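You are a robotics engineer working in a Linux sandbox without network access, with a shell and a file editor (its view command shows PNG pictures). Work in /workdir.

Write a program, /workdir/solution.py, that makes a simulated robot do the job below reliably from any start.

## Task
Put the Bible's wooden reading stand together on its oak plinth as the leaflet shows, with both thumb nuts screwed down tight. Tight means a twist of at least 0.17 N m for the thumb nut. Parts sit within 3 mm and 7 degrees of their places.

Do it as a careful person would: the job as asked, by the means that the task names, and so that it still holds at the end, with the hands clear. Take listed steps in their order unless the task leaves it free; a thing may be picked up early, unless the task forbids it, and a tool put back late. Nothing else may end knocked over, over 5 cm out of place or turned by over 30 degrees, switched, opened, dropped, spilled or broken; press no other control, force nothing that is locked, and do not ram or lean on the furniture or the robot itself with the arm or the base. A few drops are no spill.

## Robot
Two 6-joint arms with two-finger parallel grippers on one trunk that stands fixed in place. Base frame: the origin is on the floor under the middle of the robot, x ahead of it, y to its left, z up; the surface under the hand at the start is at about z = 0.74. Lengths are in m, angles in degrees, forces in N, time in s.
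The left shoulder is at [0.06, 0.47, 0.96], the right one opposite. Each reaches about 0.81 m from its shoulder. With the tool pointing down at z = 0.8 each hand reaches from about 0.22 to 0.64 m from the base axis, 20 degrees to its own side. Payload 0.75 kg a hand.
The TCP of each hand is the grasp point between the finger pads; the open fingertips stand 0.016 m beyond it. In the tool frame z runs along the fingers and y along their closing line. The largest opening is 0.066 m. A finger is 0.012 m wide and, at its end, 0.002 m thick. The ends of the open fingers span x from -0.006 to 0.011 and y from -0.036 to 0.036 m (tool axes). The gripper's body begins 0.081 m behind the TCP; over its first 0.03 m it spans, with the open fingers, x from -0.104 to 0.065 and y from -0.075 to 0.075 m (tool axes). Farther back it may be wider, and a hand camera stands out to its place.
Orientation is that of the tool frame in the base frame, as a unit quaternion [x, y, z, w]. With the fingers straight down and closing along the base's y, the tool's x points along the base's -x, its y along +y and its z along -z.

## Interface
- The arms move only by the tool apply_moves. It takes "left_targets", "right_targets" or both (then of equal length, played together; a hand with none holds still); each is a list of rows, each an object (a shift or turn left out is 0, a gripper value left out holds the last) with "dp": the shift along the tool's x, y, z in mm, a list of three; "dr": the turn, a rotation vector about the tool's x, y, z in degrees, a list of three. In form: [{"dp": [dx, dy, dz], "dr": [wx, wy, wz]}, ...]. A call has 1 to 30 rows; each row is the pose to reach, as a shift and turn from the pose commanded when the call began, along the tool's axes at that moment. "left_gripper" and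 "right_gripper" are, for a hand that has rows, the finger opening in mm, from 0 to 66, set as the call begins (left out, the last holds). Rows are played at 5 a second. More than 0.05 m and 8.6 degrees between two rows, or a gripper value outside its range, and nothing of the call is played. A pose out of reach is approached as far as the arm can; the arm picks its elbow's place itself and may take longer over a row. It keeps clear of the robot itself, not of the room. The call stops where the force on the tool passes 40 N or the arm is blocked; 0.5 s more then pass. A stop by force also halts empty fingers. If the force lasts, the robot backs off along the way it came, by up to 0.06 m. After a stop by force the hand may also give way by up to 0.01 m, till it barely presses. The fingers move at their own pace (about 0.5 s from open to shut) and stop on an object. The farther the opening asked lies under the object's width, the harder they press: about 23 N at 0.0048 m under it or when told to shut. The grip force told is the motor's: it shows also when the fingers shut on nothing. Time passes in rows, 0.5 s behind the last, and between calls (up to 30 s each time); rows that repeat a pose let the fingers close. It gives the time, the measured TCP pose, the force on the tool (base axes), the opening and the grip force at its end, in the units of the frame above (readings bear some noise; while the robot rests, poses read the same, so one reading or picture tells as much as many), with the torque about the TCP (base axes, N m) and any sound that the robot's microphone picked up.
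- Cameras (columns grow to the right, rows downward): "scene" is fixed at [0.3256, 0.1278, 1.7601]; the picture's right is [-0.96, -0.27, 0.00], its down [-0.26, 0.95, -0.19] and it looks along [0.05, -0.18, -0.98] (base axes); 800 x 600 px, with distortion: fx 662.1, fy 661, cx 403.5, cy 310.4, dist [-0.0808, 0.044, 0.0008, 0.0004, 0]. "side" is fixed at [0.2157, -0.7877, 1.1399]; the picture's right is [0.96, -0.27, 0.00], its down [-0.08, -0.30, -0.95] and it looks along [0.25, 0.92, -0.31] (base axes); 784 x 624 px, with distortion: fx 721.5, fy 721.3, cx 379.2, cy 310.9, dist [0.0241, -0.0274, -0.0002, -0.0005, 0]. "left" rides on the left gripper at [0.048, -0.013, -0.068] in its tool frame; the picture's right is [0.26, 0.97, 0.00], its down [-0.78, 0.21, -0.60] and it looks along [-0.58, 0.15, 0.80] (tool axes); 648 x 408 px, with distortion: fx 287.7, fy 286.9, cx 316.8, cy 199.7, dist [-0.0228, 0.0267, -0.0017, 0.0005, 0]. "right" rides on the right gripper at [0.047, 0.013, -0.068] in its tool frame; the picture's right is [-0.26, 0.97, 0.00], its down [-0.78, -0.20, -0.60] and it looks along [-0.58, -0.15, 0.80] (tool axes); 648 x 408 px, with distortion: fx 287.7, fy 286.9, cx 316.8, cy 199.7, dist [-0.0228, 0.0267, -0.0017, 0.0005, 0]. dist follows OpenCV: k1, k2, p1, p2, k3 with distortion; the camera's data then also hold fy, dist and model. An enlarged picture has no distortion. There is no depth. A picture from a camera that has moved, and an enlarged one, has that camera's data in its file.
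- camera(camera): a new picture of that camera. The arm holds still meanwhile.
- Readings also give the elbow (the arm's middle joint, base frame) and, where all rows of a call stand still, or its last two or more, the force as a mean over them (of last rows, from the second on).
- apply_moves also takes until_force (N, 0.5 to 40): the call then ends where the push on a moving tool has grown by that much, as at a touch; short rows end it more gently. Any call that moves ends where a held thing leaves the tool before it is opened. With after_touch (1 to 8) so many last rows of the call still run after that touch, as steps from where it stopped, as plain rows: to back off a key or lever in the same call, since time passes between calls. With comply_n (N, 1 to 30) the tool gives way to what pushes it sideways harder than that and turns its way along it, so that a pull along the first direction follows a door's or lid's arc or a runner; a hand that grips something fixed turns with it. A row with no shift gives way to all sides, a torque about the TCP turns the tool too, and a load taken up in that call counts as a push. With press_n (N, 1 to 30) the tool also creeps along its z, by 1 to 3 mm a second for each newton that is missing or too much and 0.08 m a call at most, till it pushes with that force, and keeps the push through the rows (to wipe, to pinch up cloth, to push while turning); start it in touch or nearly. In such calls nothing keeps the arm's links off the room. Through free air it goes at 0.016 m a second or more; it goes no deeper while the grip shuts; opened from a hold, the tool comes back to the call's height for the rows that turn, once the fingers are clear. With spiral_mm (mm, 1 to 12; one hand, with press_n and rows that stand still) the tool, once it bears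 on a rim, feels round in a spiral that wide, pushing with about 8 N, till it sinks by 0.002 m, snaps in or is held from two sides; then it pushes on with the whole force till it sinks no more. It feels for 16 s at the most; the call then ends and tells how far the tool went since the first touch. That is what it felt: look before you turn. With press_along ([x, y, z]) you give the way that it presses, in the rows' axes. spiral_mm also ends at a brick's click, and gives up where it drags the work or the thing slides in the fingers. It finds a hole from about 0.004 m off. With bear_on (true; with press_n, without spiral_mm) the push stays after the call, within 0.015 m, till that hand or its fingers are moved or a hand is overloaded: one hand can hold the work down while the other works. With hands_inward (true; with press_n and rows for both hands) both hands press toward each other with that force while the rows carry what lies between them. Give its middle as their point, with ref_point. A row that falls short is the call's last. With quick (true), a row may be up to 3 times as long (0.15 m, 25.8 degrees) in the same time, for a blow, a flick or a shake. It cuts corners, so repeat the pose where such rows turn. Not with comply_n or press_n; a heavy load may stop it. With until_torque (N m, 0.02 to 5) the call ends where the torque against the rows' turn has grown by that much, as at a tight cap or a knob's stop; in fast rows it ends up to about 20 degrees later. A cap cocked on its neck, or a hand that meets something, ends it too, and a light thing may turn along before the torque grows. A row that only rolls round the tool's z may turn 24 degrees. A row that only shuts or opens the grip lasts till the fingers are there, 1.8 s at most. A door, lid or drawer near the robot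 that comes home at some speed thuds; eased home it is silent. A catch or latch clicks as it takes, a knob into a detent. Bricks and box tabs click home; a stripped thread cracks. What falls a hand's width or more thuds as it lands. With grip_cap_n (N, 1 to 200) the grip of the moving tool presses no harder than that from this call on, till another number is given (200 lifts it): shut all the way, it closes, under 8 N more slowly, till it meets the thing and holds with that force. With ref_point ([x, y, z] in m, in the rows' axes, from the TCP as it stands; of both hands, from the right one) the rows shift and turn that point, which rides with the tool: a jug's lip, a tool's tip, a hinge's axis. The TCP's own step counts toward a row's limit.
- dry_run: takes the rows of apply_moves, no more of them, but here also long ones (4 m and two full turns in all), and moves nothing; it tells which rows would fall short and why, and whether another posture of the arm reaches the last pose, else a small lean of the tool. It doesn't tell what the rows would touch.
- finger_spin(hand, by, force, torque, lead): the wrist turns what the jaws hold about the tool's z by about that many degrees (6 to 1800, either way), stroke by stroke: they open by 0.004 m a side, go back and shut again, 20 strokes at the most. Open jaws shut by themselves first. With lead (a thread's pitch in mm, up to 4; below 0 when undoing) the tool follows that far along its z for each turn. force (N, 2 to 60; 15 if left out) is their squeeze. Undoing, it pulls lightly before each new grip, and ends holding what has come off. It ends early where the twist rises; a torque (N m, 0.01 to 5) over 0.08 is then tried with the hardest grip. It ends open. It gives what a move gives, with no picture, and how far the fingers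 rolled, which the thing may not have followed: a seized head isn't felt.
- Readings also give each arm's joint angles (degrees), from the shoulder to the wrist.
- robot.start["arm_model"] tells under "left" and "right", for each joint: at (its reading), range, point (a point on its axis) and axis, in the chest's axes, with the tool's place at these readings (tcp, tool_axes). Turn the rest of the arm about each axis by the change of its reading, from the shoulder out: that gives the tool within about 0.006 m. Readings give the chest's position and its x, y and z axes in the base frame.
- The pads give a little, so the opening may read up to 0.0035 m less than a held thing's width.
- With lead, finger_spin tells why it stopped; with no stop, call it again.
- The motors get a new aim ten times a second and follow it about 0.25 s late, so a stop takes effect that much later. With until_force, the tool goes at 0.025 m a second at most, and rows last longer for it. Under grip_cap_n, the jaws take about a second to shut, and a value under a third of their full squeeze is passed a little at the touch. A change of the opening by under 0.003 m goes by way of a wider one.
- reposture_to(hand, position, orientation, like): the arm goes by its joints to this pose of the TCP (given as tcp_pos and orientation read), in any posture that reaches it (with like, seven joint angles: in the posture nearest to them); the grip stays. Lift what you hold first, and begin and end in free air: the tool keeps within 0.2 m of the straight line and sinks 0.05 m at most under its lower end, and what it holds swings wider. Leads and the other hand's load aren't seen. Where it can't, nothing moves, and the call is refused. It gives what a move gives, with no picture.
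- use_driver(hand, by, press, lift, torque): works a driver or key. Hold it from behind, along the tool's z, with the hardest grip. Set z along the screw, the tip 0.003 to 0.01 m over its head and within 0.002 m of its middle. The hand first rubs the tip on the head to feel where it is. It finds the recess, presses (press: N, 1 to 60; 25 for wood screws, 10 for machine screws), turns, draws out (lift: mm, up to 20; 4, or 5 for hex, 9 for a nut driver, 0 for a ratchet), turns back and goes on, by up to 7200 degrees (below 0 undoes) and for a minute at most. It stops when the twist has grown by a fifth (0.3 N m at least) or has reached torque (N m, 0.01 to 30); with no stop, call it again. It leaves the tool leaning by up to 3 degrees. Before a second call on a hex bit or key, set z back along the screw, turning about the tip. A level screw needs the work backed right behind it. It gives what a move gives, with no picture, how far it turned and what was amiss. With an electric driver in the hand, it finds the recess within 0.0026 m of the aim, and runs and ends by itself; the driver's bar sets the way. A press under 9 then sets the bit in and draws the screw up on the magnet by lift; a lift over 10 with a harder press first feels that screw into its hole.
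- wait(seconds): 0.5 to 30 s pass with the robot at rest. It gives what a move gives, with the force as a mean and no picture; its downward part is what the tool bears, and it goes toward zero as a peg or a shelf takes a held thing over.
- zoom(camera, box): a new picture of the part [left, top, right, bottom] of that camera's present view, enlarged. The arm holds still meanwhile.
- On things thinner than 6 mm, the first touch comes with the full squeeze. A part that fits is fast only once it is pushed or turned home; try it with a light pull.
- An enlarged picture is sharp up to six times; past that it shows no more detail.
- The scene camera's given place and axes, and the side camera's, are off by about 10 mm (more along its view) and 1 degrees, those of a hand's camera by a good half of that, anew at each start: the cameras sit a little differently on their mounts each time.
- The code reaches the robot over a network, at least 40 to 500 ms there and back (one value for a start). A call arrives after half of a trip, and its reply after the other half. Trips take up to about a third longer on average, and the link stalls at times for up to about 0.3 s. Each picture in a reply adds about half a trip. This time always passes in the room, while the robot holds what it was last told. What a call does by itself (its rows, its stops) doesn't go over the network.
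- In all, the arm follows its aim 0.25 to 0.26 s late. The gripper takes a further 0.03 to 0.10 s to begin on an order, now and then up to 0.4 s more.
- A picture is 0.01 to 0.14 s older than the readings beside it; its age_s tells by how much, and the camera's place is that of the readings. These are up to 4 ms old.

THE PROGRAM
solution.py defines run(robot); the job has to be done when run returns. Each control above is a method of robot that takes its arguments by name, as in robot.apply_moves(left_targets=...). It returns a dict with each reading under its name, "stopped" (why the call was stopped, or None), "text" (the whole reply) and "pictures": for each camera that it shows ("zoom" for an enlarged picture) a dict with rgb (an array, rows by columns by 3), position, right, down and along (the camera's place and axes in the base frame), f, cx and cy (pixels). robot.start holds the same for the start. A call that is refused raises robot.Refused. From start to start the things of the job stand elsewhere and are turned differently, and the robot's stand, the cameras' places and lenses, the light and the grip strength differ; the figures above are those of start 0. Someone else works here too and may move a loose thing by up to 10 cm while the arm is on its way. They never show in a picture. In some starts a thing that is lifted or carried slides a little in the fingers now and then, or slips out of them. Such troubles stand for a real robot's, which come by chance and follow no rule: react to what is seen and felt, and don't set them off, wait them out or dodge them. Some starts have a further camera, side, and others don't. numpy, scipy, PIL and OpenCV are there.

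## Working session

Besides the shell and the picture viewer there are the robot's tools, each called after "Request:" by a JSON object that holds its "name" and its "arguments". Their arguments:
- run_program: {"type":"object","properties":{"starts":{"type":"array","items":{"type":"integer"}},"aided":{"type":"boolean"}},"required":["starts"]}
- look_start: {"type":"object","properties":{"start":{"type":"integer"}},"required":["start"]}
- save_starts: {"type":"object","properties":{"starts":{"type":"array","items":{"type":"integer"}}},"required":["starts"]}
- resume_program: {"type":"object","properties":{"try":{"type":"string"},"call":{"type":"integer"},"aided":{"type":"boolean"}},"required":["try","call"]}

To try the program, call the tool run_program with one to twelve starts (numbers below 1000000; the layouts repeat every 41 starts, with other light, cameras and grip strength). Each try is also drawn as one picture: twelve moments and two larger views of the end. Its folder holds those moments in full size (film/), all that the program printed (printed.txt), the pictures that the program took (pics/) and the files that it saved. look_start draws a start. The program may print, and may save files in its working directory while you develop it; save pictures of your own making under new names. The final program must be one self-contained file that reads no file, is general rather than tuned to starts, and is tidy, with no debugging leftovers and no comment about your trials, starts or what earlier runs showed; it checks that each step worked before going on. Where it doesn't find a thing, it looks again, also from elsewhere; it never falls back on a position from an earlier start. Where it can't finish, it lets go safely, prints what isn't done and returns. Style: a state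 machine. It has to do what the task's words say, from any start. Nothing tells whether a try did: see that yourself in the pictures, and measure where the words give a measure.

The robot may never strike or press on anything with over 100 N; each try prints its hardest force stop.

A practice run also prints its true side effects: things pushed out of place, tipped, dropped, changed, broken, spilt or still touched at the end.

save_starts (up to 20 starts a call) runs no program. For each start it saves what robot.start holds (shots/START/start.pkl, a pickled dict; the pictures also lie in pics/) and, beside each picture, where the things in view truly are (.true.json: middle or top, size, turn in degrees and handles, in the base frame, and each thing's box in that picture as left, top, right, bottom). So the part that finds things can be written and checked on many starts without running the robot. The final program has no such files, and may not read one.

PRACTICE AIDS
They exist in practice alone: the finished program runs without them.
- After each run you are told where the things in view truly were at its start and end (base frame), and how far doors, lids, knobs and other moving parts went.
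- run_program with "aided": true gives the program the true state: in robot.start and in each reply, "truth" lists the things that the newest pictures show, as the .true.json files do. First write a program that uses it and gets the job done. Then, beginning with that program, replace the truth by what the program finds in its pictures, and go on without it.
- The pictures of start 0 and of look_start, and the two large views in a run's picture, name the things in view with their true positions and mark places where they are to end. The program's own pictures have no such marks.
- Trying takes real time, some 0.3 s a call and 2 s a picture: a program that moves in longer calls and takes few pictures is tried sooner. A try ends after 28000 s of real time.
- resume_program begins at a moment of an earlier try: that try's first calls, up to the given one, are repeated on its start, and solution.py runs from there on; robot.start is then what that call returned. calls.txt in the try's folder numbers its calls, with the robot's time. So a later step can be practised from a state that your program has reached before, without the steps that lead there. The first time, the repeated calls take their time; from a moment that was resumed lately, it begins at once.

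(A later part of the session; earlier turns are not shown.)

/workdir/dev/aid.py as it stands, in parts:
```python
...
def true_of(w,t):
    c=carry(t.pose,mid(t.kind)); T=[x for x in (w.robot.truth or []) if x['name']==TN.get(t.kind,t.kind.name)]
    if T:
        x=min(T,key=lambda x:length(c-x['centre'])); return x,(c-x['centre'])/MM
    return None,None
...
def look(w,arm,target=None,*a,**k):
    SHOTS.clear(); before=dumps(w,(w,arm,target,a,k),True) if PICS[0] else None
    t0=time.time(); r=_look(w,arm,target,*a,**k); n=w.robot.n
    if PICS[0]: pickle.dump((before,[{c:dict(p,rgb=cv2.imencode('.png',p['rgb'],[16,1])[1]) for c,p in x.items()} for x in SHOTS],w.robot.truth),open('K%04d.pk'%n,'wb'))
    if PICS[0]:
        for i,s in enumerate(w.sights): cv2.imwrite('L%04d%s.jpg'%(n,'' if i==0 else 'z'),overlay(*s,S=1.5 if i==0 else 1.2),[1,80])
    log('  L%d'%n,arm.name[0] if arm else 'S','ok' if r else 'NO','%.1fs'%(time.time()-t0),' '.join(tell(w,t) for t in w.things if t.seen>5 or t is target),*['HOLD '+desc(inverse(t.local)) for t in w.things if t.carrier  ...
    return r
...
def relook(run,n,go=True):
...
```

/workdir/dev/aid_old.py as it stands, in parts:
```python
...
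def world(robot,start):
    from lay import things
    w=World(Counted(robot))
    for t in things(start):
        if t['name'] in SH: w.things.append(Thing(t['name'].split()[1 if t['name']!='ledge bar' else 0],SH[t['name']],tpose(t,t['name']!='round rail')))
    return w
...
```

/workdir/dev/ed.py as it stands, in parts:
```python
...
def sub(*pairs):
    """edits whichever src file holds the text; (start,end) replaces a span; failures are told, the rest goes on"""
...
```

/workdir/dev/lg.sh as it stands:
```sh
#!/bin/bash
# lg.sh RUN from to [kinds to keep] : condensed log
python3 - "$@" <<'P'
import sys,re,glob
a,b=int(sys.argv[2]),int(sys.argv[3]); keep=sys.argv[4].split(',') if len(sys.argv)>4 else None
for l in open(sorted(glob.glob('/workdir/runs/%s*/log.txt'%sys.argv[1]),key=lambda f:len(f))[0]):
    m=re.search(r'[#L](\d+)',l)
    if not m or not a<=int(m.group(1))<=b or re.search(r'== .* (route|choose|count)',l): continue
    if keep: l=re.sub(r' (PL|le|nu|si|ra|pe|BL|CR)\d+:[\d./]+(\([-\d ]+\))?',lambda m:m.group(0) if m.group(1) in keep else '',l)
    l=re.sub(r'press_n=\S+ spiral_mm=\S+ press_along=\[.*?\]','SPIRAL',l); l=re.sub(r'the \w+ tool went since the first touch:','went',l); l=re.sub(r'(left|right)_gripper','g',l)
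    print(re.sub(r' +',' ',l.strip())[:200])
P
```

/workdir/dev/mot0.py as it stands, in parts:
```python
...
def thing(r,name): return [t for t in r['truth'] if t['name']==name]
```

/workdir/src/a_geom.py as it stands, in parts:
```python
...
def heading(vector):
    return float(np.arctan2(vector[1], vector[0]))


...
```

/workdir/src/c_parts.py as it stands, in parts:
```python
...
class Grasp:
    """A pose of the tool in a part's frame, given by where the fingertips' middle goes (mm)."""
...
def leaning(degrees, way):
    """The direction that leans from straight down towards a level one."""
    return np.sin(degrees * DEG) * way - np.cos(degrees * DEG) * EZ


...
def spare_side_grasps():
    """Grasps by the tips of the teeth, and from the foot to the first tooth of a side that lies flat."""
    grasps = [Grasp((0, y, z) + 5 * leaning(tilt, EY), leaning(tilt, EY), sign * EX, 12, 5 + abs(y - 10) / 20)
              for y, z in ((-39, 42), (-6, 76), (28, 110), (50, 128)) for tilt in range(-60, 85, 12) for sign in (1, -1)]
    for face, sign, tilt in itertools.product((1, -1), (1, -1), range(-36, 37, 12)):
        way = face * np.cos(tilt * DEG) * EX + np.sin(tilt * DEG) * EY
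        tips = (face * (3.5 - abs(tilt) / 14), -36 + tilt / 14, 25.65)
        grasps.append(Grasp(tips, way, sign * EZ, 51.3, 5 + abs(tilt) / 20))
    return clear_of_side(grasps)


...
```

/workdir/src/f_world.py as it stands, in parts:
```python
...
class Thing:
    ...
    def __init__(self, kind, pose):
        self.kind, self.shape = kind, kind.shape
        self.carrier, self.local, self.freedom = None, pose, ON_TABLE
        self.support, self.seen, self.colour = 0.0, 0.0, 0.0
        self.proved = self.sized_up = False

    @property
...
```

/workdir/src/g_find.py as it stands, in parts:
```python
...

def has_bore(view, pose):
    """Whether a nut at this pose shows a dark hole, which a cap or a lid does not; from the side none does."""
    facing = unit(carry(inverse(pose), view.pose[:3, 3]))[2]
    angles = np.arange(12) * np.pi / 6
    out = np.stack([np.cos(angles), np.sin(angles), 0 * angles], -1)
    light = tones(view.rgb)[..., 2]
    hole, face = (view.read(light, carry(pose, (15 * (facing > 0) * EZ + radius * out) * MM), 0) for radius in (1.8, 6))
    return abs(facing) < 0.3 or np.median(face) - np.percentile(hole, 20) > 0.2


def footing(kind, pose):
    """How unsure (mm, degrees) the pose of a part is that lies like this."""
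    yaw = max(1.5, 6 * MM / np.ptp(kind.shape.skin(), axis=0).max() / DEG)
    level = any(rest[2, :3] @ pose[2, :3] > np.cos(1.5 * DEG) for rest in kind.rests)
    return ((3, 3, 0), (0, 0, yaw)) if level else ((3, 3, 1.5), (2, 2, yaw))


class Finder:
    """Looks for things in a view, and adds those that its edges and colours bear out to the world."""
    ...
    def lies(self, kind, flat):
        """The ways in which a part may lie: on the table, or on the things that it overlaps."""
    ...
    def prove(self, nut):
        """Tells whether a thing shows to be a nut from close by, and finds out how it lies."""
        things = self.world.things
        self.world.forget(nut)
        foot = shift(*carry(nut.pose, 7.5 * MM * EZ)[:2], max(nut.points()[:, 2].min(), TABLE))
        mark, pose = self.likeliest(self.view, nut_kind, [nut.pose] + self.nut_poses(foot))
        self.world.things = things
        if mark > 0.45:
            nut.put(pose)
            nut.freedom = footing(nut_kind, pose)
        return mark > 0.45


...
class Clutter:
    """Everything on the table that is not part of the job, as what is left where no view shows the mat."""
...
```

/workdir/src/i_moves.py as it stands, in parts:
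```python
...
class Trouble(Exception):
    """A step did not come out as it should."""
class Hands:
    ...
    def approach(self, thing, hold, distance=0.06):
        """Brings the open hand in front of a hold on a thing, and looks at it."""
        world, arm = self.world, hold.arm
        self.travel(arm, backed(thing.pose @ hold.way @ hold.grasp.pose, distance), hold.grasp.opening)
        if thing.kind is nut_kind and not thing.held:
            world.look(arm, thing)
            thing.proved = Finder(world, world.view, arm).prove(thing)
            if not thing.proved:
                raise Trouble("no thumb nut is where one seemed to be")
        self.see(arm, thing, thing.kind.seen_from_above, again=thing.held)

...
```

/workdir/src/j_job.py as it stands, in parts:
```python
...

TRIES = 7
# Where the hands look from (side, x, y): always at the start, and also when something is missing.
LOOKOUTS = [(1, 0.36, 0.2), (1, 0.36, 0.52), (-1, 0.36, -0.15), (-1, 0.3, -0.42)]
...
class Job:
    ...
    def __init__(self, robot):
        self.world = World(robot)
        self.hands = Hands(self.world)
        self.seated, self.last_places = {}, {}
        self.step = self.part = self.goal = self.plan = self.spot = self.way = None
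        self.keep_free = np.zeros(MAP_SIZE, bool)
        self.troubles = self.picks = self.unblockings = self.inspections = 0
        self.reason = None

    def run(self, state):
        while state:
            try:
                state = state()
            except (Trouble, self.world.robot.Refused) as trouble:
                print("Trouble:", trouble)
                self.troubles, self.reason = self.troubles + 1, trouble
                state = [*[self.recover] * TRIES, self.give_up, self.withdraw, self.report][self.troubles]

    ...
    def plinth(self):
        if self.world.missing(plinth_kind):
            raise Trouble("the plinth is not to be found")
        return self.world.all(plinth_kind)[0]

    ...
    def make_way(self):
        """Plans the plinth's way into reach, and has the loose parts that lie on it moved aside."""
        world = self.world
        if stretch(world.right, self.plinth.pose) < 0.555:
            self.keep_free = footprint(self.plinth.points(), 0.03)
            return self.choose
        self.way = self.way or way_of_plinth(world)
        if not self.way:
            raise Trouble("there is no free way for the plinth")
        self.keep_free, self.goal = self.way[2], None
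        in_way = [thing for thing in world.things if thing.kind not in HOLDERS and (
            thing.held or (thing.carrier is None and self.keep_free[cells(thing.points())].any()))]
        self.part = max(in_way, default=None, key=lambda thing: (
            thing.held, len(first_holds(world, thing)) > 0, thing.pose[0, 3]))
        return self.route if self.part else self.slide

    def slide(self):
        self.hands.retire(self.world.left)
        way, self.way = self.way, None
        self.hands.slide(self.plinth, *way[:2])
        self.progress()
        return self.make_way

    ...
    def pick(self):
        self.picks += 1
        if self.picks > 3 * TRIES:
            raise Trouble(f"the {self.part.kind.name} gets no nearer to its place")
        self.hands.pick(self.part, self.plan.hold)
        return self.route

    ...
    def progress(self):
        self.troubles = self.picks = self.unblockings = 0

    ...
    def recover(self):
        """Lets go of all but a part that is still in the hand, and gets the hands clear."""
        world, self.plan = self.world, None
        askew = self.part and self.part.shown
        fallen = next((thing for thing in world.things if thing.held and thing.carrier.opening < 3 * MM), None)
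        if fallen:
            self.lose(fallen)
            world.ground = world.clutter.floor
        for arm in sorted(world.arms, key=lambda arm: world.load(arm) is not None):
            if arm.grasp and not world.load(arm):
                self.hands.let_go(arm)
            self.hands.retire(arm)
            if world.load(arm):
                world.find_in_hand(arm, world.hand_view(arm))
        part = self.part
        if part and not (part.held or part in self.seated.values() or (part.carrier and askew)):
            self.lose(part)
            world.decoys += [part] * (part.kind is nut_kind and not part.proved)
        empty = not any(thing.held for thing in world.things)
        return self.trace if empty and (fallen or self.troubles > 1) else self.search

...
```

```bash
cd /workdir/dev; cat t20.py; cat aid.py | head -120; cat ed.py py
```

```text
"""prove() on every logged approach look at a nut"""
from aid import *
import re
for run in sys.argv[1:]:
  for d in sorted(glob.glob('/workdir/runs/%s*'%run)):
    L=open(d+'/log.txt').read().split('\n'); st=''
    for l in L:
        if l.startswith('=='): st=l
        m=re.match(r'  L(\d+) [lr]',l)
        if m and ' approach nu' in st:
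            st=''; n=int(m.group(1))
            LOG[0]=open('/dev/null','w'); w,arm,t=relook(d.split('/')[-1],n,False); LOG[0]=open('/dev/null','w')
            w.clutter=Clutter(); w.clutter.floor[:]=True
            w.look(arm,t); t0=time.time(); p0=t.pose; F=Finder(w,w.view,arm); marks=[]
            _r=F.rate
            def rate(*a):
                r=_r(*a); marks.append((round(r[0],2),int(np.degrees(np.arccos(np.clip(r[1][2,2],-1,1)))))); return r
            F.rate=rate; ok=F.prove(t); x,e=true_of(w,t)
            print(d.split('/')[-1],n,ok,'%.1fs'%(time.time()-t0),'tilt %.0f'%np.degrees(np.arccos(np.clip(t.pose[2,2],-1,1))),'err',e.round(0) if x else None,'truez %.3f'%x['centre'][2] if x else '',marks[:3],max(marks[3:11]),max(marks[11:]),flush=True)
from lib import *
import time,gzip,io,traceback
KINDS=[plinth_kind,ledge_kind,nut_kind,side_kind,rail_kind,peg_kind,block_kind,cradle_kind]
SHAPES=[k.shape for k in KINDS]+[PALM,LINK]
TN={plinth_kind:'oak plinth'}
AB={plinth_kind:'PL',ledge_kind:'le',nut_kind:'nu',side_kind:'si',rail_kind:'ra',peg_kind:'pe',block_kind:'BL',cradle_kind:'CR'}
SHOTS=[]; LOG=[None]; PICS=[True]
def log(*a):
    if LOG[0] is None: LOG[0]=open('log.txt','a')
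    print(*a,file=LOG[0],flush=True)
class Counted:
    def __init__(s,robot,n=0): s.r=robot; s.n=n; s.start=robot.start; s.Refused=robot.Refused; s.truth=robot.start.get('truth'); s.t=robot.start.get('time_s',0)
    def __getattr__(s,k):
        f=getattr(s.r,k)
        def g(**a):
            s.n+=1
            try: r=f(**a)
            except s.Refused as e: log('   #%d REFUSED'%s.n,k,e); raise
            if r.get('truth'): s.truth=r['truth']
            if k in('camera','zoom'): SHOTS.append(r['pictures'])
            s.t=r.get('time_s',s.t)
            if k not in('camera','zoom'):
                h=[x for x in('left','right') if x+'_targets' in a or a.get('hand')==x]
                extra=[l for l in r['text'].split('\n') if not l.startswith(('left_','right_','chest','time_s','truth')) and l.strip() and 'allow a turn' not in l and 'stops so far' not in l]
                o=' '.join('%s %s F%s o%.1f'%(x[0],(np.array(r[x+'_tcp_pos'])/MM).round(1),np.round(r[x+'_wrist_force']).astype(int),r[x+'_opening']/MM)+(' tz%.2f'%r[x+'_wrist_torque'][2]) for x in h)
                log('   #%d %.0fs'%(s.n,s.t),'n%d'%len(a.get(h[0]+'_targets',[])) if h else '',o,*['%s=%s'%(q,np.round(v,2)) for q,v in a.items() if not q.endswith('targets') and q!='hand'],' | '.join(extra).replace('; the commanded pose is now the measured one','')[:260])
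            return r
        return g
def mid(kind):
    p=np.vstack([s[-1] for s in kind.shape.solids]); return (p.min(0)+p.max(0))/2
def true_of(w,t):
    c=carry(t.pose,mid(t.kind)); T=[x for x in (w.robot.truth or []) if x['name']==TN.get(t.kind,t.kind.name)]
    if T:
        x=min(T,key=lambda x:length(c-x['centre'])); return x,(c-x['centre'])/MM
    return None,None
def tell(w,t):
    o='%s%d:%.2f/%.1f'%(AB[t.kind],t.seen,t.support,t.colour); x,d=true_of(w,t)
    if x: o+='(%.0f %.0f %.0f)'%tuple(d)
    return o
_look=World.look
def look(w,arm,target=None,*a,**k):
    SHOTS.clear(); before=dumps(w,(w,arm,target,a,k),True) if PICS[0] else None
    t0=time.time(); r=_look(w,arm,target,*a,**k); n=w.robot.n
    if PICS[0]: pickle.dump((before,[{c:dict(p,rgb=cv2.imencode('.png',p['rgb'],[16,1])[1]) for c,p in x.items()} for x in SHOTS],w.robot.truth),open('K%04d.pk'%n,'wb'))
    if PICS[0]:
        for i,s in enumerate(w.sights): cv2.imwrite('L%04d%s.jpg'%(n,'' if i==0 else 'z'),overlay(*s,S=1.5 if i==0 else 1.2),[1,80])
    log('  L%d'%n,arm.name[0] if arm else 'S','ok' if r else 'NO','%.1fs'%(time.time()-t0),' '.join(tell(w,t) for t in w.things if t.seen>5 or t is target),*['HOLD '+desc(inverse(t.local)) for t in w.things if t.carrier is arm and arm])
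    return r
World.look=look
_match=World.match
def match(w,arm,views,*a):
    global fit
    _fit=fit.__globals__['fit']
    def spy(sights,*b): w.sights=sights; return _fit(sights,*b)
    fit.__globals__['fit']=spy
    try: return _match(w,arm,views,*a)
    finally: _fit.__globals__['fit']=_fit
World.match=match
def dumps(w,what,slim=False):
    class P(pickle.Pickler):
        def persistent_id(s,o):
            if o is w.robot: return 'robot'
            if isinstance(o,Shape): return 's%d'%SHAPES.index(o) if o in SHAPES else None
            if isinstance(o,Kind): return 'k%d'%KINDS.index(o)
            if isinstance(o,np.ndarray) and o.ndim>=2 and o.shape[:2] in((600,800),(408,648)): return 'none'
            if isinstance(o,dict) and 'pictures' in o and o['pictures']: return 'empty'
            if slim and isinstance(o,Clutter): return 'none'
    sights=w.__dict__.pop('sights',None); f=io.BytesIO(); P(f).dump(what); w.sights=sights
    return gzip.compress(f.getvalue(),1)
def loads(robot,data):
    class U(pickle.Unpickler):
        def persistent_load(s,k): return robot if k=='robot' else None if k in('none','empty') else (SHAPES if k[0]=='s' else KINDS)[int(k[1:])]
        def find_class(s,m,n): return KeyError if n=='Refused' else super().find_class(m,n)
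    return U(io.BytesIO(gzip.decompress(data))).load()
def save(job,name,state): open(name+'.ck','wb').write(dumps(job.world,(job,job.world.robot.n,state)))
def relook(run,n,go=True):
    before,shots,tr=pickle.load(open(sorted(glob.glob('/workdir/runs/%s*/K%04d.pk'%(run,n)))[0],'rb'))
    class R:
        Refused=KeyError; truth=tr
        def camera(s,**k): return {'pictures':{c:dict(p,rgb=cv2.imdecode(p['rgb'],1)) for c,p in shots.pop(0).items()}}
        zoom=camera
    r=R(); r.n=n; w,arm,target,a,k=loads(r,before); PICS[0]=False; LOG[0]=sys.stdout
    if arm and not hasattr(arm,'told_mount'): arm.told_mount=inverse(arm.read)@camera_pose(shots[0][arm.name])
    if go: w.look(arm,target,*a,**k)
    return w,arm,target
def restore(robot,f):
    robot=Counted(robot)
    job,robot.n,state=loads(robot,open(glob.glob('/workdir/runs/%s*/c%04d*.ck'%(f[0],f[1]))[0],'rb').read())
    st=robot.start; robot.start=dict(st,pictures=pickle.load(open('/workdir/shots/0/start.pkl','rb'))['pictures']); fresh=Job(robot); robot.start=st
    for a in fresh.world.arms: a.told_mount=nominal_mount(a.side)
    for a,b in((job,fresh),(job.world,fresh.world),(job.hands,fresh.hands),*zip(job.world.arms,fresh.world.arms)):
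        for k,v in b.__dict__.items(): a.__dict__.setdefault(k,v)
    for arm in job.world.arms:
        if arm.reply is None: arm.reply=robot.start
        if arm.name+'_tcp_pos' in robot.start and length(arm.read[:3,3]-robot.start[arm.name+'_tcp_pos'])>.006: print('ARM DIFFERS'); arm.take(robot.start); arm.forget_command()
    return job,state
def hd(h):
    return '%s[%s t%d c%.1f]'%(h.arm.name[0],' '.join('%d'%x for x in carry(h.grasp.pose,(.0035,0,.008))/MM),np.degrees(np.arccos(-h.grasp.pose[2,2])),h.cost)
class Halt(BaseException): pass
def instrument(job,until,most):
    count=[0]; T0=time.time()
    def wrap_state(name):
        f=getattr(Job,name)
        def g(self):
            w=self.world; n=w.robot.n
            if name not in('route','choose','check','report') and not glob.glob('c%04d*'%n): save(self,'c%04d_%s'%(n,name),name)
            o='== #%d %.0fs/%.0fs %s %s'%(n,w.robot.t,time.time()-T0,name,AB[self.part.kind] if self.part else '')
            if name=='approach': o+=' '+hd(self.plan.hold)
            if name=='hand_over': o+=' '+hd(self.plan.taker)+' at '+desc(self.plan.pose)
            log(o); count[0]+=1
            if until(self,name) or count[0]>most: print('HALT',o); raise Halt
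            try: return f(self)
            except (Trouble,w.robot.Refused) as e: log('!! #%d TROUBLE'%w.robot.n,e); print('#%d %s:'%(w.robot.n,name),end=' '); raise
        g.__name__=name; setattr(Job,name,g)
    for name in STATES:
        if hasattr(Job,name): wrap_state(name)
STATES='unblock withdraw approach wake survey make_way slide choose route pick hand_over lay_down insert screw check inspect recover give_up report reseat search trace'.split()
def main(robot,resume=None,skip=(),until=lambda job,name:False,most=400,state=None,pics=True):
    PICS[0]=pics
    if resume: job,st=restore(robot,resume)
import glob
def sub(*pairs):
    """edits whichever src file holds the text; (start,end) replaces a span; failures are told, the rest goes on"""
    if len(pairs)%2: pairs=pairs[1:]
    for a,b in zip(pairs[::2],pairs[1::2]):
        key=a[0] if isinstance(a,tuple) else a
        F={f:open(f).read() for f in glob.glob('/workdir/src/[a-z]_*.py')}
        n=sum(s.count(key) for s in F.values())
        if n!=1: print('EDIT FAILED',n,repr(key[:90])); continue
        f,s=next((f,s) for f,s in F.items() if key in s)
        if isinstance(a,tuple):
            i=s.index(key); j=s.find(a[1],i+1) if a[1] else len(s)
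            if j<0: print('EDIT FAILED no end',repr(a[1])); continue
            s=s[:i]+b+s[j:]
        else: s=s.replace(a,b)
        open(f,'w').write(s)
#!/bin/bash
PYTHONPATH=/workdir/dev:$PYTHONPATH exec python3 "$@"
```

```bash
cd /workdir/dev; cat > t26.py <<'P'
from aid import *
run=sys.argv[1]
for n in map(int,sys.argv[2:]):
    LOG[0]=open('/dev/null','w'); w,arm,t=relook(run,n,False); LOG[0]=open('/dev/null','w')
    w.clutter=Clutter(); w.clutter.floor[:]=True
    w.look(arm,t); p0=t.pose
    G=Finder.rate.__globals__; hb=G['has_bore']
    for name,f in(('bore',hb),('nobore',lambda *a:True)):
        G['has_bore']=f; t.put(p0)
        F=Finder(w,w.view,arm); marks=[]; _r=F.rate
        def rate(*a):
            r=_r(*a); marks.append((round(r[0],2),int(np.degrees(np.arccos(np.clip(r[1][2,2],-1,1)))),int(np.degrees(heading(r[1][:3,2]))))); return r
        F.rate=rate; ok=F.prove(t); x,e=true_of(w,t)
        print(n,name,ok,marks[0],sorted(marks[1:])[::-1][:4])
    G['has_bore']=hb
P
./py t26.py 042_start68 85 88 91 95 99
```

```text
85 bore True (0.0, 90, -85) [(0.65, 0, 0), (0.5, 45, -56), (0.49, 45, -82), (0.42, 45, -117)]
85 nobore True (0.67, 90, -85) [(0.7, 89, 93), (0.67, 89, -85), (0.64, 0, 0), (0.61, 45, 91)]
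88 bore True (0.0, 0, 0) [(0.8, 89, -84), (0.49, 89, 95), (0.37, 89, 78), (0.35, 89, 106)]
88 nobore True (0.32, 0, 0) [(0.8, 89, -84), (0.49, 89, 95), (0.38, 45, -102), (0.37, 89, 78)]
91 bore True (0.0, 89, -85) [(0.51, 45, -84), (0.5, 45, -57), (0.44, 45, -119), (0.33, 89, 177)]
91 nobore True (0.65, 89, -85) [(0.67, 89, 93), (0.65, 89, -85), (0.64, 0, 0), (0.58, 45, 91)]
95 bore True (0.0, 45, -81) [(0.88, 89, -86), (0.72, 89, 93), (0.53, 89, -52), (0.5, 45, 94)]
95 nobore True (0.59, 44, -81) [(0.88, 89, -86), (0.72, 89, 93), (0.6, 89, -136), (0.59, 45, -82)]
99 bore True (0.0, 89, -85) [(0.63, 0, 0), (0.56, 45, 142), (0.55, 45, 137), (0.54, 45, -64)]
99 nobore True (0.68, 89, -85) [(0.69, 89, 93), (0.68, 89, -85), (0.65, 0, 0), (0.61, 45, 92)]
```

```bash
cd /workdir/dev; cat > /tmp/e.py <<'P'
from ed import sub
sub('''        """Tells whether a thing shows to be a nut from close by, and finds out how it lies."""''',
'''        """Tells whether a thing shows to be a nut from close by; the view that fits best tells how it lies."""''',
'''        if mark > 0.45:
            nut.put(pose)
            nut.freedom = footing(nut_kind, pose)
        return mark > 0.45
''','''        if mark > max(0.45, nut.proof * nut.shown):
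            nut.put(pose)
            nut.proof, nut.freedom = mark, footing(nut_kind, pose)
        return mark > 0.45 or (nut.proof > 0 and nut.shown)
''',
'''        self.proved = self.sized_up = False
''','''        self.proof, self.sized_up = 0.0, False
''',
'''            thing.proved = Finder(world, world.view, arm).prove(thing)
            if not thing.proved:
''','''            if not Finder(world, world.view, arm).prove(thing):
''',
'and not part.proved)','and not part.proof)',
'''TRIES = 7
''','''TRIES, PATIENCE = 7, 60  # the troubles that a step may have, and the states that a try may take
''',
'''        self.troubles = self.picks = self.unblockings = self.inspections = 0
''','''        self.troubles = self.states = self.unblockings = self.slides = self.inspections = 0
''',
'''            try:
                state = state()
''','''            try:
                self.states += 1
                if self.states > PATIENCE:
                    raise Trouble("the work gets no further")
                state = state()
''',
'''                self.troubles, self.reason = self.troubles + 1, trouble
''','''                self.troubles, self.states, self.reason = self.troubles + 1, 0, trouble
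''',
'''self.plinth.pose) < 0.555:''','''self.plinth.pose) < 0.555 + 0.01 * (self.slides // 3):''',
'''        self.hands.slide(self.plinth, *way[:2])
''','''        self.hands.slide(self.plinth, *way[:2])
        self.slides += 1
''',
'''        self.picks += 1
        if self.picks > 3 * TRIES:
            raise Trouble(f"the {self.part.kind.name} gets no nearer to its place")
''','',
'self.troubles = self.picks = self.unblockings = 0','self.troubles = self.states = self.unblockings = 0',
'''    grasps = [Grasp((0, y, z) + 5 * leaning(tilt, EY), leaning(tilt, EY), sign * EX, 12, 5 + abs(y - 10) / 20)
              for y, z in ((-39, 42), (-6, 76), (28, 110), (50, 128)) for tilt in range(-60, 85, 12) for sign in (1, -1)]
''','''    teeth = ((-39, 42), (-6, 76), (28, 110), (50, 128))
    grasps = [Grasp((0, y, z) + 5 * leaning(tilt, EY), leaning(tilt, EY), sign * EX, 12, 5 + abs(y - 10) / 20)
              for y, z in teeth for tilt in range(-60, 85, 12) for sign in (1, -1)]
''')
P
./py /tmp/e.py; grep -n "proved\|picks" ../src/*.py *.py | cut -c1-160; awk 'length>120{print FILENAME": "FNR}' ../src/*.py; ./lg.sh 042_start62 100 330 PL,le | cut -c1-170
```

```text
fallback_033.py:1026:        self.proved = False
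fallback_033.py:2033:        self.troubles = self.picks = self.inspections = 0
fallback_033.py:2160:        part.proved = True
fallback_033.py:2165:        self.picks += 1
fallback_033.py:2166:        if self.picks > 3 * TRIES:
fallback_033.py:2218:        self.troubles = self.picks = 0
fallback_033.py:2254:            world.decoys += [self.part] * (self.part.kind is nut_kind and not self.part.proved)
L100 r ok 1.1s PL160:0.79/1.0(18 -5 0) le37:0.88/0.4(17 -7 0)
#101 169s n4 r [ 578.3 -371.8 786.7] F[4 1 5] o35.7 tz0.10
L102 r ok 1.0s PL152:0.89/1.0(19 -4 0)
#103 170s n3 r [ 577.3 -371.7 770.5] F[-16 -3 4] o35.7 tz-0.02
#104 172s n2 r [ 578. -371.6 766.7] F[-12 -2 4] o35.7 tz0.00
#105 173s n2 r [ 579.4 -371.8 765.7] F[-4 -1 4] o35.7 tz-0.01
#106 174s n2 r [ 580.2 -372.3 764.8] F[1 0 5] o35.7 tz-0.04
#107 175s n2 r [ 580.1 -372.3 764.3] F[-4 0 6] o28.3 tz0.04 g=0.0
#108 177s n5 r [ 557.1 -386.2 764.2] F[21 6 -7] o28.3 tz-0.27
L109 r ok 1.0s PL133:0.88/0.9(17 -4 0) le10:0.94/0.2(17 -7 0)
#110 179s n6 r [ 532.7 -408.5 764.6] F[ 19 4 -10] o28.3 tz-0.27
L111 r ok 1.6s PL134:0.88/0.9(17 -5 0) le56:0.96/0.7(17 -7 0)
#112 182s n5 r [ 510.8 -426.9 764.4] F[18 2 -9] o28.3 tz-0.24
L113 r ok 1.0s PL135:0.87/1.0(17 -5 0) le54:0.92/0.8(18 -7 0)
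#114 184s n5 r [ 489. -444.7 764.6] F[ 17 2 -11] o28.3 tz-0.23
L115 r ok 1.2s PL134:0.84/1.0(18 -5 0) le77:0.87/0.7(17 -7 0)
#116 186s n2 r [ 488.9 -445. 764.8] F[14 2 -9] o28.3 tz-0.22
#117 187s n2 r [ 489.5 -446.4 766. ] F[ 6 0 -8] o35.3 tz-0.08 g=35.7
#118 189s n7 r [ 489.3 -448.5 816.7] F[ 0 -1 -9] o35.3 tz-0.08
L119 r ok 1.5s PL148:0.80/1.0(16 -6 0) le117:0.83/0.9(17 -7 0)
== #119 189s/266s make_way
== #119 189s/267s approach le r[-3 0 13 t0 c0.0]
#120 192s n5 r [ 443.7 -538. 823. ] F[14 -2 -4] o56.2 tz0.07 g=56.0
L121 r ok 1.1s PL86:0.81/1.0(17 -3 0) le182:0.86/1.0(17 -6 0)
== #121 192s/269s pick le
#122 194s n5 r [ 438.7 -536.4 781. ] F[ 2 -1 6] o56.2 tz-0.03
L123 r ok 0.9s PL47:0.82/0.9(17 -3 0) le182:0.87/1.0(17 -6 0)
#124 196s n3 r [ 438.4 -535.2 767.6] F[1 0 5] o56.2 tz-0.04
#125 197s n2 r [ 437.9 -534.2 763.6] F[ 0 -1 4] o56.2 tz-0.06
#126 198s n2 r [ 437.9 -534.4 760.3] F[-1 0 4] o56.2 tz0.06
#127 199s n2 r [ 437.2 -534.1 758. ] F[-7 2 4] o56.2 tz0.05
#128 201s n2 r [ 437.5 -534.3 757.9] F[-10 1 4] o37.2 tz0.06 g=0.0
#129 203s n8 r [ 435.8 -535.5 798.1] F[-1 0 -9] o37.2 tz-0.02
L130 r ok 1.0s PL83:0.79/1.0(17 -2 0) le150:0.79/0.8(16 -6 2) HOLD p[ 0.1 0.3 18.8] r[ -0.68 179.87 -2.19]
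== #130 203s/278s insert le
#131 205s n3 r [ 433.7 -535.6 825.8] F[ 5 -2 -9] o37.2 tz-0.03
#132 210s n20 r [ 533.9 -334.1 817.8] F[-15 -4 0] o37.2 tz-0.06
L133 r ok 1.8s PL23:0.99/1.0(12 -1 0) le150:0.79/0.8(14 -5 3) HOLD p[ 0.2 0.4 18.6] r[ -0.62 179.94 -2.08]
#134 212s n2 r [ 530.7 -334.7 809. ] F[13 3 -3] o37.2 tz-0.01
L135 r ok 1.1s PL16:1.00/1.0(10 -1 0) le150:0.84/0.9(14 -5 4) HOLD p[ 0.3 0.4 18.6] r[ -0.69 179.71 -2.77]
#136 214s n2 r [ 528.4 -333.6 805.2] F[17 5 -5] o37.2 tz-0.04
#137 215s n2 r [ 528.4 -333.6 805.3] F[15 3 -6] o37.2 tz-0.08
#138 216s n2 r [ 528. -333.7 804.7] F[18 5 -7] o37.2 tz-0.07
#139 218s n4 r [ 528.1 -333.9 802.2] F[2 1 3] o37.0 tz0.03
#140 219s n4 r [ 528.8 -333.7 802.4] F[0 0 7] o37.0 tz-0.06
SINK #140 le False [ 0.1 0.2 30.3] [ 1.1 0.4 28. ]
#141 220s n2 r [ 529.9 -333.6 811.1] F[ 12 4 -10] o37.0 tz-0.04
#142 222s n2 r [ 526.4 -334.4 811.3] F[-8 -2 0] o37.0 tz-0.05
L143 r ok 1.3s PL20:0.99/1.0(8 -1 0) le150:0.83/0.8(14 -5 3) HOLD p[ 0.4 0.4 18.4] r[ 0.54 -179.84 3.37]
#144 223s n2 r [ 528.7 -334.7 810.8] F[4 1 4] o37.0 tz-0.01
#145 225s n2 r [ 526.4 -334.6 805.2] F[-3 -2 2] o37.0 tz-0.01
#146 226s n2 r [ 526.3 -333.1 803.9] F[2 1 3] o37.0 tz0.05
#147 227s n4 r [ 525.9 -333.7 802.1] F[-6 -3 8] o37.0 tz-0.11
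#148 229s n4 r [ 527.2 -333.4 802.3] F[-6 -1 11] o37.0 tz-0.06
SINK #148 le False [-0.4 0.4 29.7] [ 0.6 0.2 28.2]
#149 230s n2 r [ 524.8 -333.5 806.3] F[ 5 2 -9] o37.0 tz-0.01
#150 231s n2 r [ 524.9 -333.6 807.4] F[ 3 2 -9] o37.0 tz-0.04
L151 r ok 1.1s PL18:0.99/1.0(8 -1 0) le152:0.84/0.8(14 -5 3) HOLD p[ 0.5 0.4 18.4] r[ 0.44 -179.34 3.32]
#152 233s n2 r [ 524.1 -330.9 808. ] F[-7 -2 0] o37.0 tz0.00
#153 234s n2 r [ 526. -330.4 806.7] F[-9 -3 2] o37.0 tz-0.05
#154 235s n2 r [ 525.7 -330.7 804. ] F[-7 -2 3] o37.0 tz-0.03
#155 236s n2 r [ 525.4 -330.8 803.3] F[-10 -2 3] o37.0 tz-0.02
#156 237s n2 r [ 525.9 -331.8 803. ] F[-10 -2 2] o37.0 tz-0.09
#157 239s n4 r [ 526.6 -331.7 802.2] F[-14 -3 6] o37.0 tz-0.07
#158 240s n4 r [ 527. -331.7 802.1] F[-3 -1 9] o37.0 tz-0.03
SINK #158 le False [-0. -0.4 29. ] [ 1.1 -0.3 28.1]
#159 242s n2 r [ 527. -332.7 805.5] F[ 2 0 -8] o37.0 tz-0.06
#160 243s n2 r [ 527.8 -332.3 809.3] F[18 5 -7] o37.0 tz-0.04
L161 r ok 1.0s PL16:1.00/1.0(8 -1 0) le152:0.85/0.8(14 -6 4) HOLD p[ 0.6 0.4 18.2] r[ 0.26 -178.85 3.29]
#162 245s n2 r [ 528.3 -335.1 808. ] F[16 4 -5] o37.0 tz-0.03
#163 246s n2 r [ 526.1 -336. 806. ] F[ 9 2 -4] o37.0 tz0.00
#164 247s n2 r [ 524.3 -335.4 804.3] F[ 0 -2 1] o37.0 tz-0.04
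#165 248s n2 r [ 523.4 -334.4 803.5] F[-13 -4 2] o37.0 tz-0.05
#166 249s n2 r [ 525.7 -333.7 802.6] F[-15 -4 1] o37.0 tz-0.06
#167 250s n2 r [ 526.7 -334. 802.6] F[0 0 1] o37.0 tz0.03
#168 252s n4 r [ 526.5 -334.3 801.9] F[-3 -1 6] o37.0 tz0.06
#169 253s n4 r [ 526.6 -334.2 802. ] F[-9 -1 8] o37.0 tz0.05
SINK #169 le False [ 1. 1. 28.8] [ 1. 0.8 28.2]
#170 254s n2 r [ 525. -336.2 806.6] F[ 5 2 -8] o37.0 tz-0.03
#171 256s n2 r [ 525.8 -335.9 808.5] F[ 0 -1 -9] o37.0 tz-0.02
L172 r ok 1.0s PL18:1.00/1.0(7 -0 0) le151:0.83/0.8(14 -5 3) HOLD p[ 0.7 0.4 18.2] r[ 0.13 -178.44 3.1 ]
#173 257s n2 r [ 525.4 -331.7 809.2] F[ 6 1 -2] o37.0 tz-0.02
#174 259s n2 r [ 525.4 -331.7 807.9] F[2 0 3] o37.0 tz-0.05
#175 260s n2 r [ 524. -331.9 804.5] F[3 1 4] o37.0 tz-0.03
#176 261s n4 r [ 523.8 -331.8 801.6] F[-10 -4 5] o37.0 tz0.08
#177 263s n4 r [ 524. -331.7 801.6] F[-9 -4 8] o37.0 tz0.03
SINK #177 le False [ 0.3 0. 30.8] [ 0.2 0.2 27.8]
#178 264s n3 r [ 522. -332. 805.2] F[ 0 -1 -9] o37.0 tz-0.03
#179 265s n2 r [ 523.6 -331.5 807.6] F[ 7 3 -7] o37.0 tz0.02
L180 r ok 1.0s PL19:0.99/1.0(7 -0 0) le153:0.82/0.8(14 -5 3) HOLD p[ 0.8 0.3 18.2] r[ 0.07 -177.9 2.89]
#181 267s n2 r [ 525.3 -332.7 807. ] F[-14 -4 2] o37.0 tz-0.03
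#182 268s n2 r [ 526. -332.8 805.4] F[-13 -3 2] o37.0 tz-0.03
#183 269s n2 r [ 526.7 -333.3 803.9] F[-12 -3 3] o37.0 tz0.04
#184 271s n4 r [ 527.8 -333.1 802.2] F[-12 -3 4] o37.0 tz0.05
#185 272s n4 r [ 528.3 -333. 801.9] F[-3 0 7] o37.0 tz0.01
SINK #185 le False [-0. -0.1 30.2] [ 1.6 0.4 28.1]
#186 274s n2 r [ 528.7 -334.5 809.3] F[ 4 1 -7] o37.0 tz0.06
#187 275s n2 r [ 527.9 -333.7 810. ] F[16 5 -6] o37.0 tz-0.04
L188 r ok 1.2s PL17:1.00/1.0(7 -0 0) le153:0.82/0.8(14 -5 3) HOLD p[ 0.8 0.3 18.1] r[ 0.02 -177.72 2.84]
#189 276s n2 r [ 524.9 -334.2 806.7] F[17 4 -6] o37.0 tz-0.06
#190 278s n2 r [ 523.6 -333.2 805.3] F[16 5 -6] o37.0 tz-0.04
#191 279s n2 r [ 524.1 -333.4 805.1] F[10 3 -1] o37.0 tz-0.04
#192 280s n2 r [ 523.5 -332.3 803.6] F[-2 -1 4] o37.0 tz-0.03
#193 281s n2 r [ 522.3 -332.2 802.4] F[-14 -3 1] o37.0 tz0.01
#194 282s n2 r [ 523.1 -332.5 802.3] F[-3 1 2] o37.0 tz0.02
#195 284s n4 r [ 523.2 -332.9 801.8] F[-12 -3 3] o37.0 tz0.08
#196 285s n4 r [ 523.5 -332.8 801.6] F[-15 -3 7] o37.0 tz0.00
SINK #196 le False [-0.3 0.8 28.7] [ 0. 0.6 27.9]
#197 287s n3 r [ 522.1 -333.7 806.4] F[ 0 1 -9] o37.0 tz-0.07
#198 288s n2 r [ 523.4 -333.1 807.7] F[ 0 0 -8] o37.0 tz0.03
L199 r ok 1.1s PL21:0.99/1.0(7 0 0) le153:0.82/0.8(14 -5 3) HOLD p[ 0.8 0.3 18.2] r[ 0.01 -177.45 2.73]
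#200 290s n2 r [ 525.9 -332.1 807.9] F[-13 -5 3] o37.0 tz-0.03
#201 291s n2 r [ 527.5 -331.4 805.5] F[-14 -4 2] o37.0 tz-0.02
#202 292s n2 r [ 528.1 -331.1 804.7] F[-7 -3 2] o37.0 tz-0.04
#203 293s n2 r [ 527.8 -331.1 803.5] F[-6 -2 2] o37.0 tz-0.06
#204 294s n2 r [ 527.3 -330.9 803.1] F[-8 -2 2] o37.0 tz0.02
#205 296s n2 r [ 526.6 -331.1 803.2] F[-6 -2 1] o37.0 tz0.01
#206 297s n4 r [ 527.8 -330.5 802.3] F[2 0 5] o37.0 tz0.00
#207 299s n4 r [ 528. -330.6 801.8] F[4 0 9] o37.0 tz-0.02
SINK #207 le False [-0.1 0.2 29.5] [ 1.4 0.9 28.2]
#208 300s n2 r [ 526.7 -331.4 806.5] F[ 6 1 -9] o37.0 tz-0.05
#209 301s n2 r [ 523.9 -331.9 808.2] F[10 3 -8] o37.0 tz0.02
L210 r ok 1.1s PL20:0.99/1.0(7 -0 0) le153:0.82/0.8(14 -6 4) HOLD p[ 0.9 0.3 18.2] r[ -0.07 -177.03 2.55]
#211 303s n2 r [ 523.6 -330.4 806.8] F[-10 -4 2] o37.0 tz-0.03
#212 304s n2 r [ 523.8 -329.9 805.1] F[-13 -4 2] o37.0 tz-0.02
#213 305s n2 r [ 525.6 -327.5 803.9] F[-12 -4 3] o37.0 tz-0.05
#214 306s n2 r [ 526.1 -327.4 803.6] F[0 0 1] o37.0 tz-0.04
#215 307s n2 r [ 526. -327.4 803.5] F[4 1 1] o37.0 tz-0.06
#216 308s n2 r [ 526.5 -329.8 803.5] F[4 0 1] o37.0 tz-0.03
#217 310s n4 r [ 525.3 -328.3 801.6] F[-6 -2 4] o37.0 tz0.05
#218 312s n4 r [ 525.7 -328.4 801.4] F[-3 -1 8] o37.0 tz-0.07
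SINK #218 le False [ 1.7 -1. 30. ] [ 0.7 0.5 27.8]
#219 313s n3 r [ 522.7 -328.9 807. ] F[ -1 -1 -10] o37.0 tz0.02
#220 314s n2 r [ 524.3 -331.9 808.4] F[13 4 -6] o37.0 tz-0.06
L221 r ok 1.1s PL21:0.99/1.0(7 -0 0) le154:0.82/0.8(13 -6 3) HOLD p[ 1. 0.3 18.1] r[ -0.06 -176.57 2.47]
#222 316s n2 r [ 525.8 -335.3 807.3] F[18 6 -6] o37.0 tz-0.11
#223 317s n2 r [ 525.1 -336.9 805.6] F[11 4 -3] o37.0 tz-0.03
#224 318s n2 r [ 524.8 -336. 804.7] F[-12 -2 1] o37.0 tz0.05
#225 320s n4 r [ 525.2 -335.8 801.9] F[-10 -3 4] o37.0 tz0.01
#226 321s n4 r [ 527.1 -335.7 801.3] F[-4 -1 9] o37.0 tz-0.08
SINK #226 le False [-0.2 -0. 31.2] [ 2.3 0.4 27.8]
#227 322s n3 r [ 527.9 -335.6 805.9] F[ 5 1 -7] o37.0 tz0.01
!! #227 TROUBLE the ledge bar does not go into its place
== #227 322s/369s recover le
#228 324s n3 r [ 526.9 -336.4 823.8] F[ 0 0 -9] o37.0 tz0.00
#229 325s n2 r [ 528.3 -335.2 825.8] F[-1 -2 -7] o37.0 tz0.03
== #230 325s/372s search le
L232 S ok 1.6s PL355:0.49/1.0(20 -14 0) le59:0.64/0.4(14 -7 5)
L233 S ok 2.9s
L234 S ok 3.0s PL230:0.70/1.0(19 -14 0) le32:0.66/0.4(13 -10 6)
L235 S ok 2.8s PL300:0.53/1.0(20 -14 0)
L236 S ok 2.7s
L237 S ok 2.9s
L238 S ok 3.0s PL10:0.82/0.0(20 -14 0)
== #238 325s/395s make_way le
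== #238 325s/396s lay_down le
#239 343s n28 r [ 509.1 -501.1 833.1] F[3 0 4] o37.0 tz0.06
#240 348s n20 r [ 468.1 -597.5 797.7] F[3 0 4] o37.0 tz0.12
#241 349s n3 r [ 466.6 -600.6 780.7] F[ 3 -1 4] o37.0 tz0.00
L242 r ok 1.4s PL22:0.08/0.0(20 -14 0) le153:0.85/0.9(17 -5 1) HOLD p[ 0.4 0.2 18.7] r[ -0.08 -176.02 -0.06]
#243 351s n3 r [ 467.6 -598.1 770.7] F[-10 5 4] o37.0 tz0.10
#244 353s n2 r [ 468.2 -598.6 767.1] F[-9 4 4] o37.0 tz0.16
#245 354s n2 r [ 468.4 -599.7 764.2] F[-10 4 3] o37.0 tz-0.06
#246 355s n2 r [ 468.1 -599.6 761.1] F[-10 5 4] o37.0 tz0.02
#247 356s n2 r [ 469.2 -600.3 760. ] F[-7 3 4] o37.0 tz0.09
#248 357s n2 r [ 470.1 -600.8 758.7] F[-6 2 10] o37.0 tz0.08
#249 358s n2 r [ 470.2 -600.9 758.7] F[-6 2 6] o37.0 tz-0.01
#250 360s n2 r [ 470.5 -601. 758.7] F[-4 1 2] o56.0 tz-0.01 g=56.0
#251 362s n7 r [ 470.8 -604.1 806.8] F[-1 1 -8] o56.0 tz-0.13
L252 r ok 1.5s PL64:0.21/0.6(20 -14 0) le189:0.93/0.9(16 -5 6)
== #252 362s/420s make_way le
== #252 362s/420s approach le r[-3 0 13 t0 c0.2]
#253 364s n2 r [ 474. -601.4 820.2] F[-4 2 -6] o56.0 tz-0.07 g=56.0
L254 r ok 1.0s PL80:0.27/0.6(20 -14 0) le190:0.93/0.9(16 -4 6)
== #254 364s/422s pick le
#255 366s n5 r [ 469.8 -601.1 781.5] F[2 0 4] o56.0 tz0.07
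L256 r ok 1.2s PL35:0.06/0.2(20 -14 0) le182:0.93/0.9(16 -4 6)
#257 368s n3 r [ 469.2 -601.5 768.3] F[ 3 -2 5] o56.0 tz-0.03
#258 369s n2 r [ 469.2 -600.7 763.3] F[ 3 -2 4] o56.0 tz-0.01
#259 370s n2 r [ 468.7 -599.2 760.9] F[ 3 -2 5] o56.0 tz0.03
#260 372s n2 r [ 467.3 -598.8 757.3] F[-10 4 3] o56.0 tz-0.03
#261 373s n2 r [ 468.2 -599. 757. ] F[ 6 -2 -5] o56.0 tz0.00
#262 374s n2 r [ 470. -598.8 757.3] F[ 8 -2 0] o37.2 tz-0.03 g=0.0
#263 377s n8 r [ 470.3 -598.3 797.2] F[ 1 0 -9] o37.2 tz-0.08
L264 r ok 1.0s PL56:0.16/0.6(20 -14 0) le151:0.78/0.8(16 -4 7) HOLD p[-0.9 0.5 18.2] r[ 0.1 -179.91 2.53]
== #264 377s/432s insert le
#265 384s n28 r [ 523. -458.2 839.8] F[-14 0 0] o37.2 tz-0.08
#266 389s n20 r [ 537. -348.7 815.2] F[-14 -3 1] o37.2 tz-0.03
L267 r ok 1.3s PL19:0.83/1.0(7 -16 0) le151:0.83/0.8(15 -5 9) HOLD p[-0.3 0.5 18. ] r[ -0.16 179.91 -3.81]
#268 391s n3 r [ 525.8 -350.1 803.1] F[18 4 -6] o37.2 tz0.04
L269 r ok 1.2s PL15:0.72/1.0(6 -17 0) le149:0.84/0.8(15 -5 9) HOLD p[-0.2 0.5 17.9] r[ 0.11 -179.82 4.27]
#270 393s n2 r [ 525.4 -350.4 801.6] F[17 4 -4] o37.2 tz0.02
#271 394s n2 r [ 525.4 -350.5 801.4] F[12 2 5] o37.2 tz0.08
#272 395s n2 r [ 525.4 -350.5 801.4] F[ 0 -1 9] o37.2 tz0.16
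#273 396s n2 r [ 525.4 -350.4 801.4] F[-10 -4 10] o37.2 tz0.18
#274 397s n2 r [ 525.4 -350.4 801.1] F[-4 -3 14] o37.0 tz0.15
#275 399s n2 r [ 525.6 -350.3 800.7] F[ 3 -1 19] o37.0 tz0.16
#276 400s n4 r [ 525.8 -350.2 800.4] F[-4 -2 23] o37.0 tz0.19
SINK #276 le False [ 1.9 -0.4 33. ] [ 2.1 -0.2 32.7]
#277 401s n2 r [ 524. -349.9 800.7] F[-1 -1 -1] o37.0 tz0.05
#278 402s n2 r [ 522.4 -349.6 800.7] F[-1 0 -2] o37.0 tz0.02
L279 r ok 1.1s PL15:0.83/1.0(6 -18 0) le149:0.85/0.8(15 -6 9) HOLD p[-0.2 0.1 16.9] r[ -0.42 -179.27 2.31]
#280 404s n2 r [ 522. -349.2 800.5] F[-15 -4 13] o37.0 tz0.04
#281 405s n2 r [ 523.5 -349. 800.6] F[-18 -4 16] o37.0 tz0.05
#282 406s n2 r [ 525.1 -348.6 800.1] F[-5 -1 22] o37.2 tz-0.03
#283 408s n2 r [ 525.4 -348.8 799.5] F[-1 1 23] o37.2 tz-0.07
#284 409s n2 r [ 525.6 -348.8 799.1] F[-8 1 23] o37.0 tz-0.08
#285 410s n2 r [ 525.6 -348.9 799. ] F[-1 2 22] o37.0 tz-0.09
#286 411s n4 r [ 525.4 -348.9 797.9] F[ 1 3 25] o37.2 tz0.03
SINK #286 le False [ 2.1 2.7 32.3] [ 1.9 2.7 31.2]
#287 412s n2 r [ 524.4 -349.4 797.9] F[6 3 3] o37.0 tz0.00
#288 414s n2 r [ 521.6 -352. 798. ] F[6 3 0] o37.0 tz-0.08
L289 r ok 1.0s PL19:0.78/1.0(6 -19 0) le148:0.84/0.9(15 -5 9) HOLD p[-0.1 -0. 14.3] r[ 0.32 -178.62 0.72]
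#290 415s n2 r [ 521.9 -352.2 797.7] F[-15 -3 18] o37.2 tz-0.03
#291 416s n2 r [ 522.1 -352.2 796.7] F[-19 -4 21] o37.2 tz-0.04
#292 418s n2 r [ 522.3 -352. 791.6] F[-11 -3 17] o36.9 tz-0.06
#293 419s n2 r [ 522.6 -351.9 791.6] F[5 1 9] o36.9 tz-0.03
#294 420s n2 r [ 523.8 -351.8 791.6] F[3 1 9] o36.9 tz-0.05
#295 421s n2 r [ 524.2 -351.7 791.6] F[7 1 8] o36.9 tz0.07
#296 423s n4 r [ 524.4 -351.6 791.6] F[ 0 0 13] o36.9 tz0.06
#297 424s n4 r [ 524.7 -351.5 791.4] F[-11 -4 20] o36.7 tz0.08
SINK #297 le False [ 0.6 -1.2 27.5] [ 1.1 -1. 27.3]
#298 426s n3 r [ 522.6 -351.7 791.9] F[ 8 2 -5] o36.7 tz0.03
#299 427s n2 r [ 521.4 -352.1 792.3] F[ 6 3 -8] o36.7 tz-0.01
L300 r ok 0.9s PL16:0.94/1.0(6 -20 0) le141:0.67/0.9(15 -6 10) HOLD p[ 0.7 -0.7 8.3] r[ 0.23 -178.11 -1.43]
!! #300 TROUBLE the ledge bar has slid in the fingers
== #300 427s/480s recover le
#301 429s n3 r [ 518.1 -352.2 806.1] F[ 2 0 -8] o36.7 tz0.03
#302 430s n2 r [ 519. -353.2 807.5] F[ 1 0 -10] o36.7 tz-0.06
== #303 430s/483s search le
L305 S ok 1.6s PL387:0.50/1.0(21 -14 0) le86:0.82/0.5(15 -8 10)
L306 S ok 2.9s
L307 S ok 2.8s PL266:0.65/1.0(20 -14 0) le33:0.83/0.5(14 -9 10)
L308 S ok 2.8s PL292:0.54/1.0(20 -14 0) le31:0.54/0.2(14 -9 10)
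L309 S ok 2.7s
L310 S ok 2.6s
L311 S ok 3.2s PL10:0.85/0.0(20 -14 0)
== #311 430s/505s make_way le
== #311 430s/505s lay_down le
#312 447s n28 r [ 501.8 -505.2 820.5] F[ 3 -1 4] o36.7 tz-0.02
#313 452s n20 r [ 465.3 -598.2 779. ] F[ 2 -1 4] o36.7 tz0.05
#314 453s n2 r [ 465.3 -601.4 772.7] F[ 3 -1 4] o36.7 tz-0.01
L315 r ok 1.5s PL8:0.00/0.0(20 -14 0) le140:0.77/0.9(18 -4 7) HOLD p[-0.1 -0.5 8.8] r[ 0.23 -177.83 -11.38]
#316 455s n3 r [ 467.1 -599.8 760.9] F[2 0 4] o36.7 tz-0.04
#317 456s n2 r [ 467.6 -600.1 757.4] F[ 2 -1 4] o36.7 tz-0.02
#318 458s n2 r [ 467.8 -600.3 756.1] F[ 6 -3 9] o36.7 tz0.12
#319 459s n2 r [ 467.9 -600.3 756.1] F[-4 1 15] o36.7 tz0.13
#320 460s n2 r [ 467.9 -600.3 756.1] F[-3 1 6] o36.7 tz0.11
#321 461s n2 r [ 468.2 -602.1 756.7] F[ 0 -1 5] o55.5 tz0.08 g=56.0
#322 463s n7 r [ 466.7 -601.6 807.3] F[ 6 -2 -8] o55.7 tz0.03
L323 r ok 1.0s PL53:0.15/0.5(20 -14 0) le189:0.92/0.9(17 -4 12)
== #323 463s/526s make_way le
== #323 463s/527s approach le r[-3 0 13 t0 c0.3]
#324 466s n3 r [ 468.4 -601.7 818.4] F[-12 5 2] o55.7 tz-0.02 g=56.0
L325 r ok 0.9s PL65:0.21/0.7(20 -14 0) le186:0.92/0.9(18 -4 12)
== #325 466s/529s pick le
#326 468s n4 r [ 467.3 -600.2 781.1] F[ 2 -2 5] o55.7 tz-0.04
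L327 r ok 1.0s PL51:0.02/0.1(20 -14 0) le182:0.91/0.9(18 -4 12)
#328 470s n3 r [ 468.4 -597.6 768.5] F[ 3 -2 5] o55.7 tz-0.02
#329 471s n2 r [ 467.2 -597.2 764.3] F[ 2 -2 5] o55.7 tz0.00
#330 472s n2 r [ 466.4 -597. 760.4] F[-1 0 4] o55.7 tz-0.01
```

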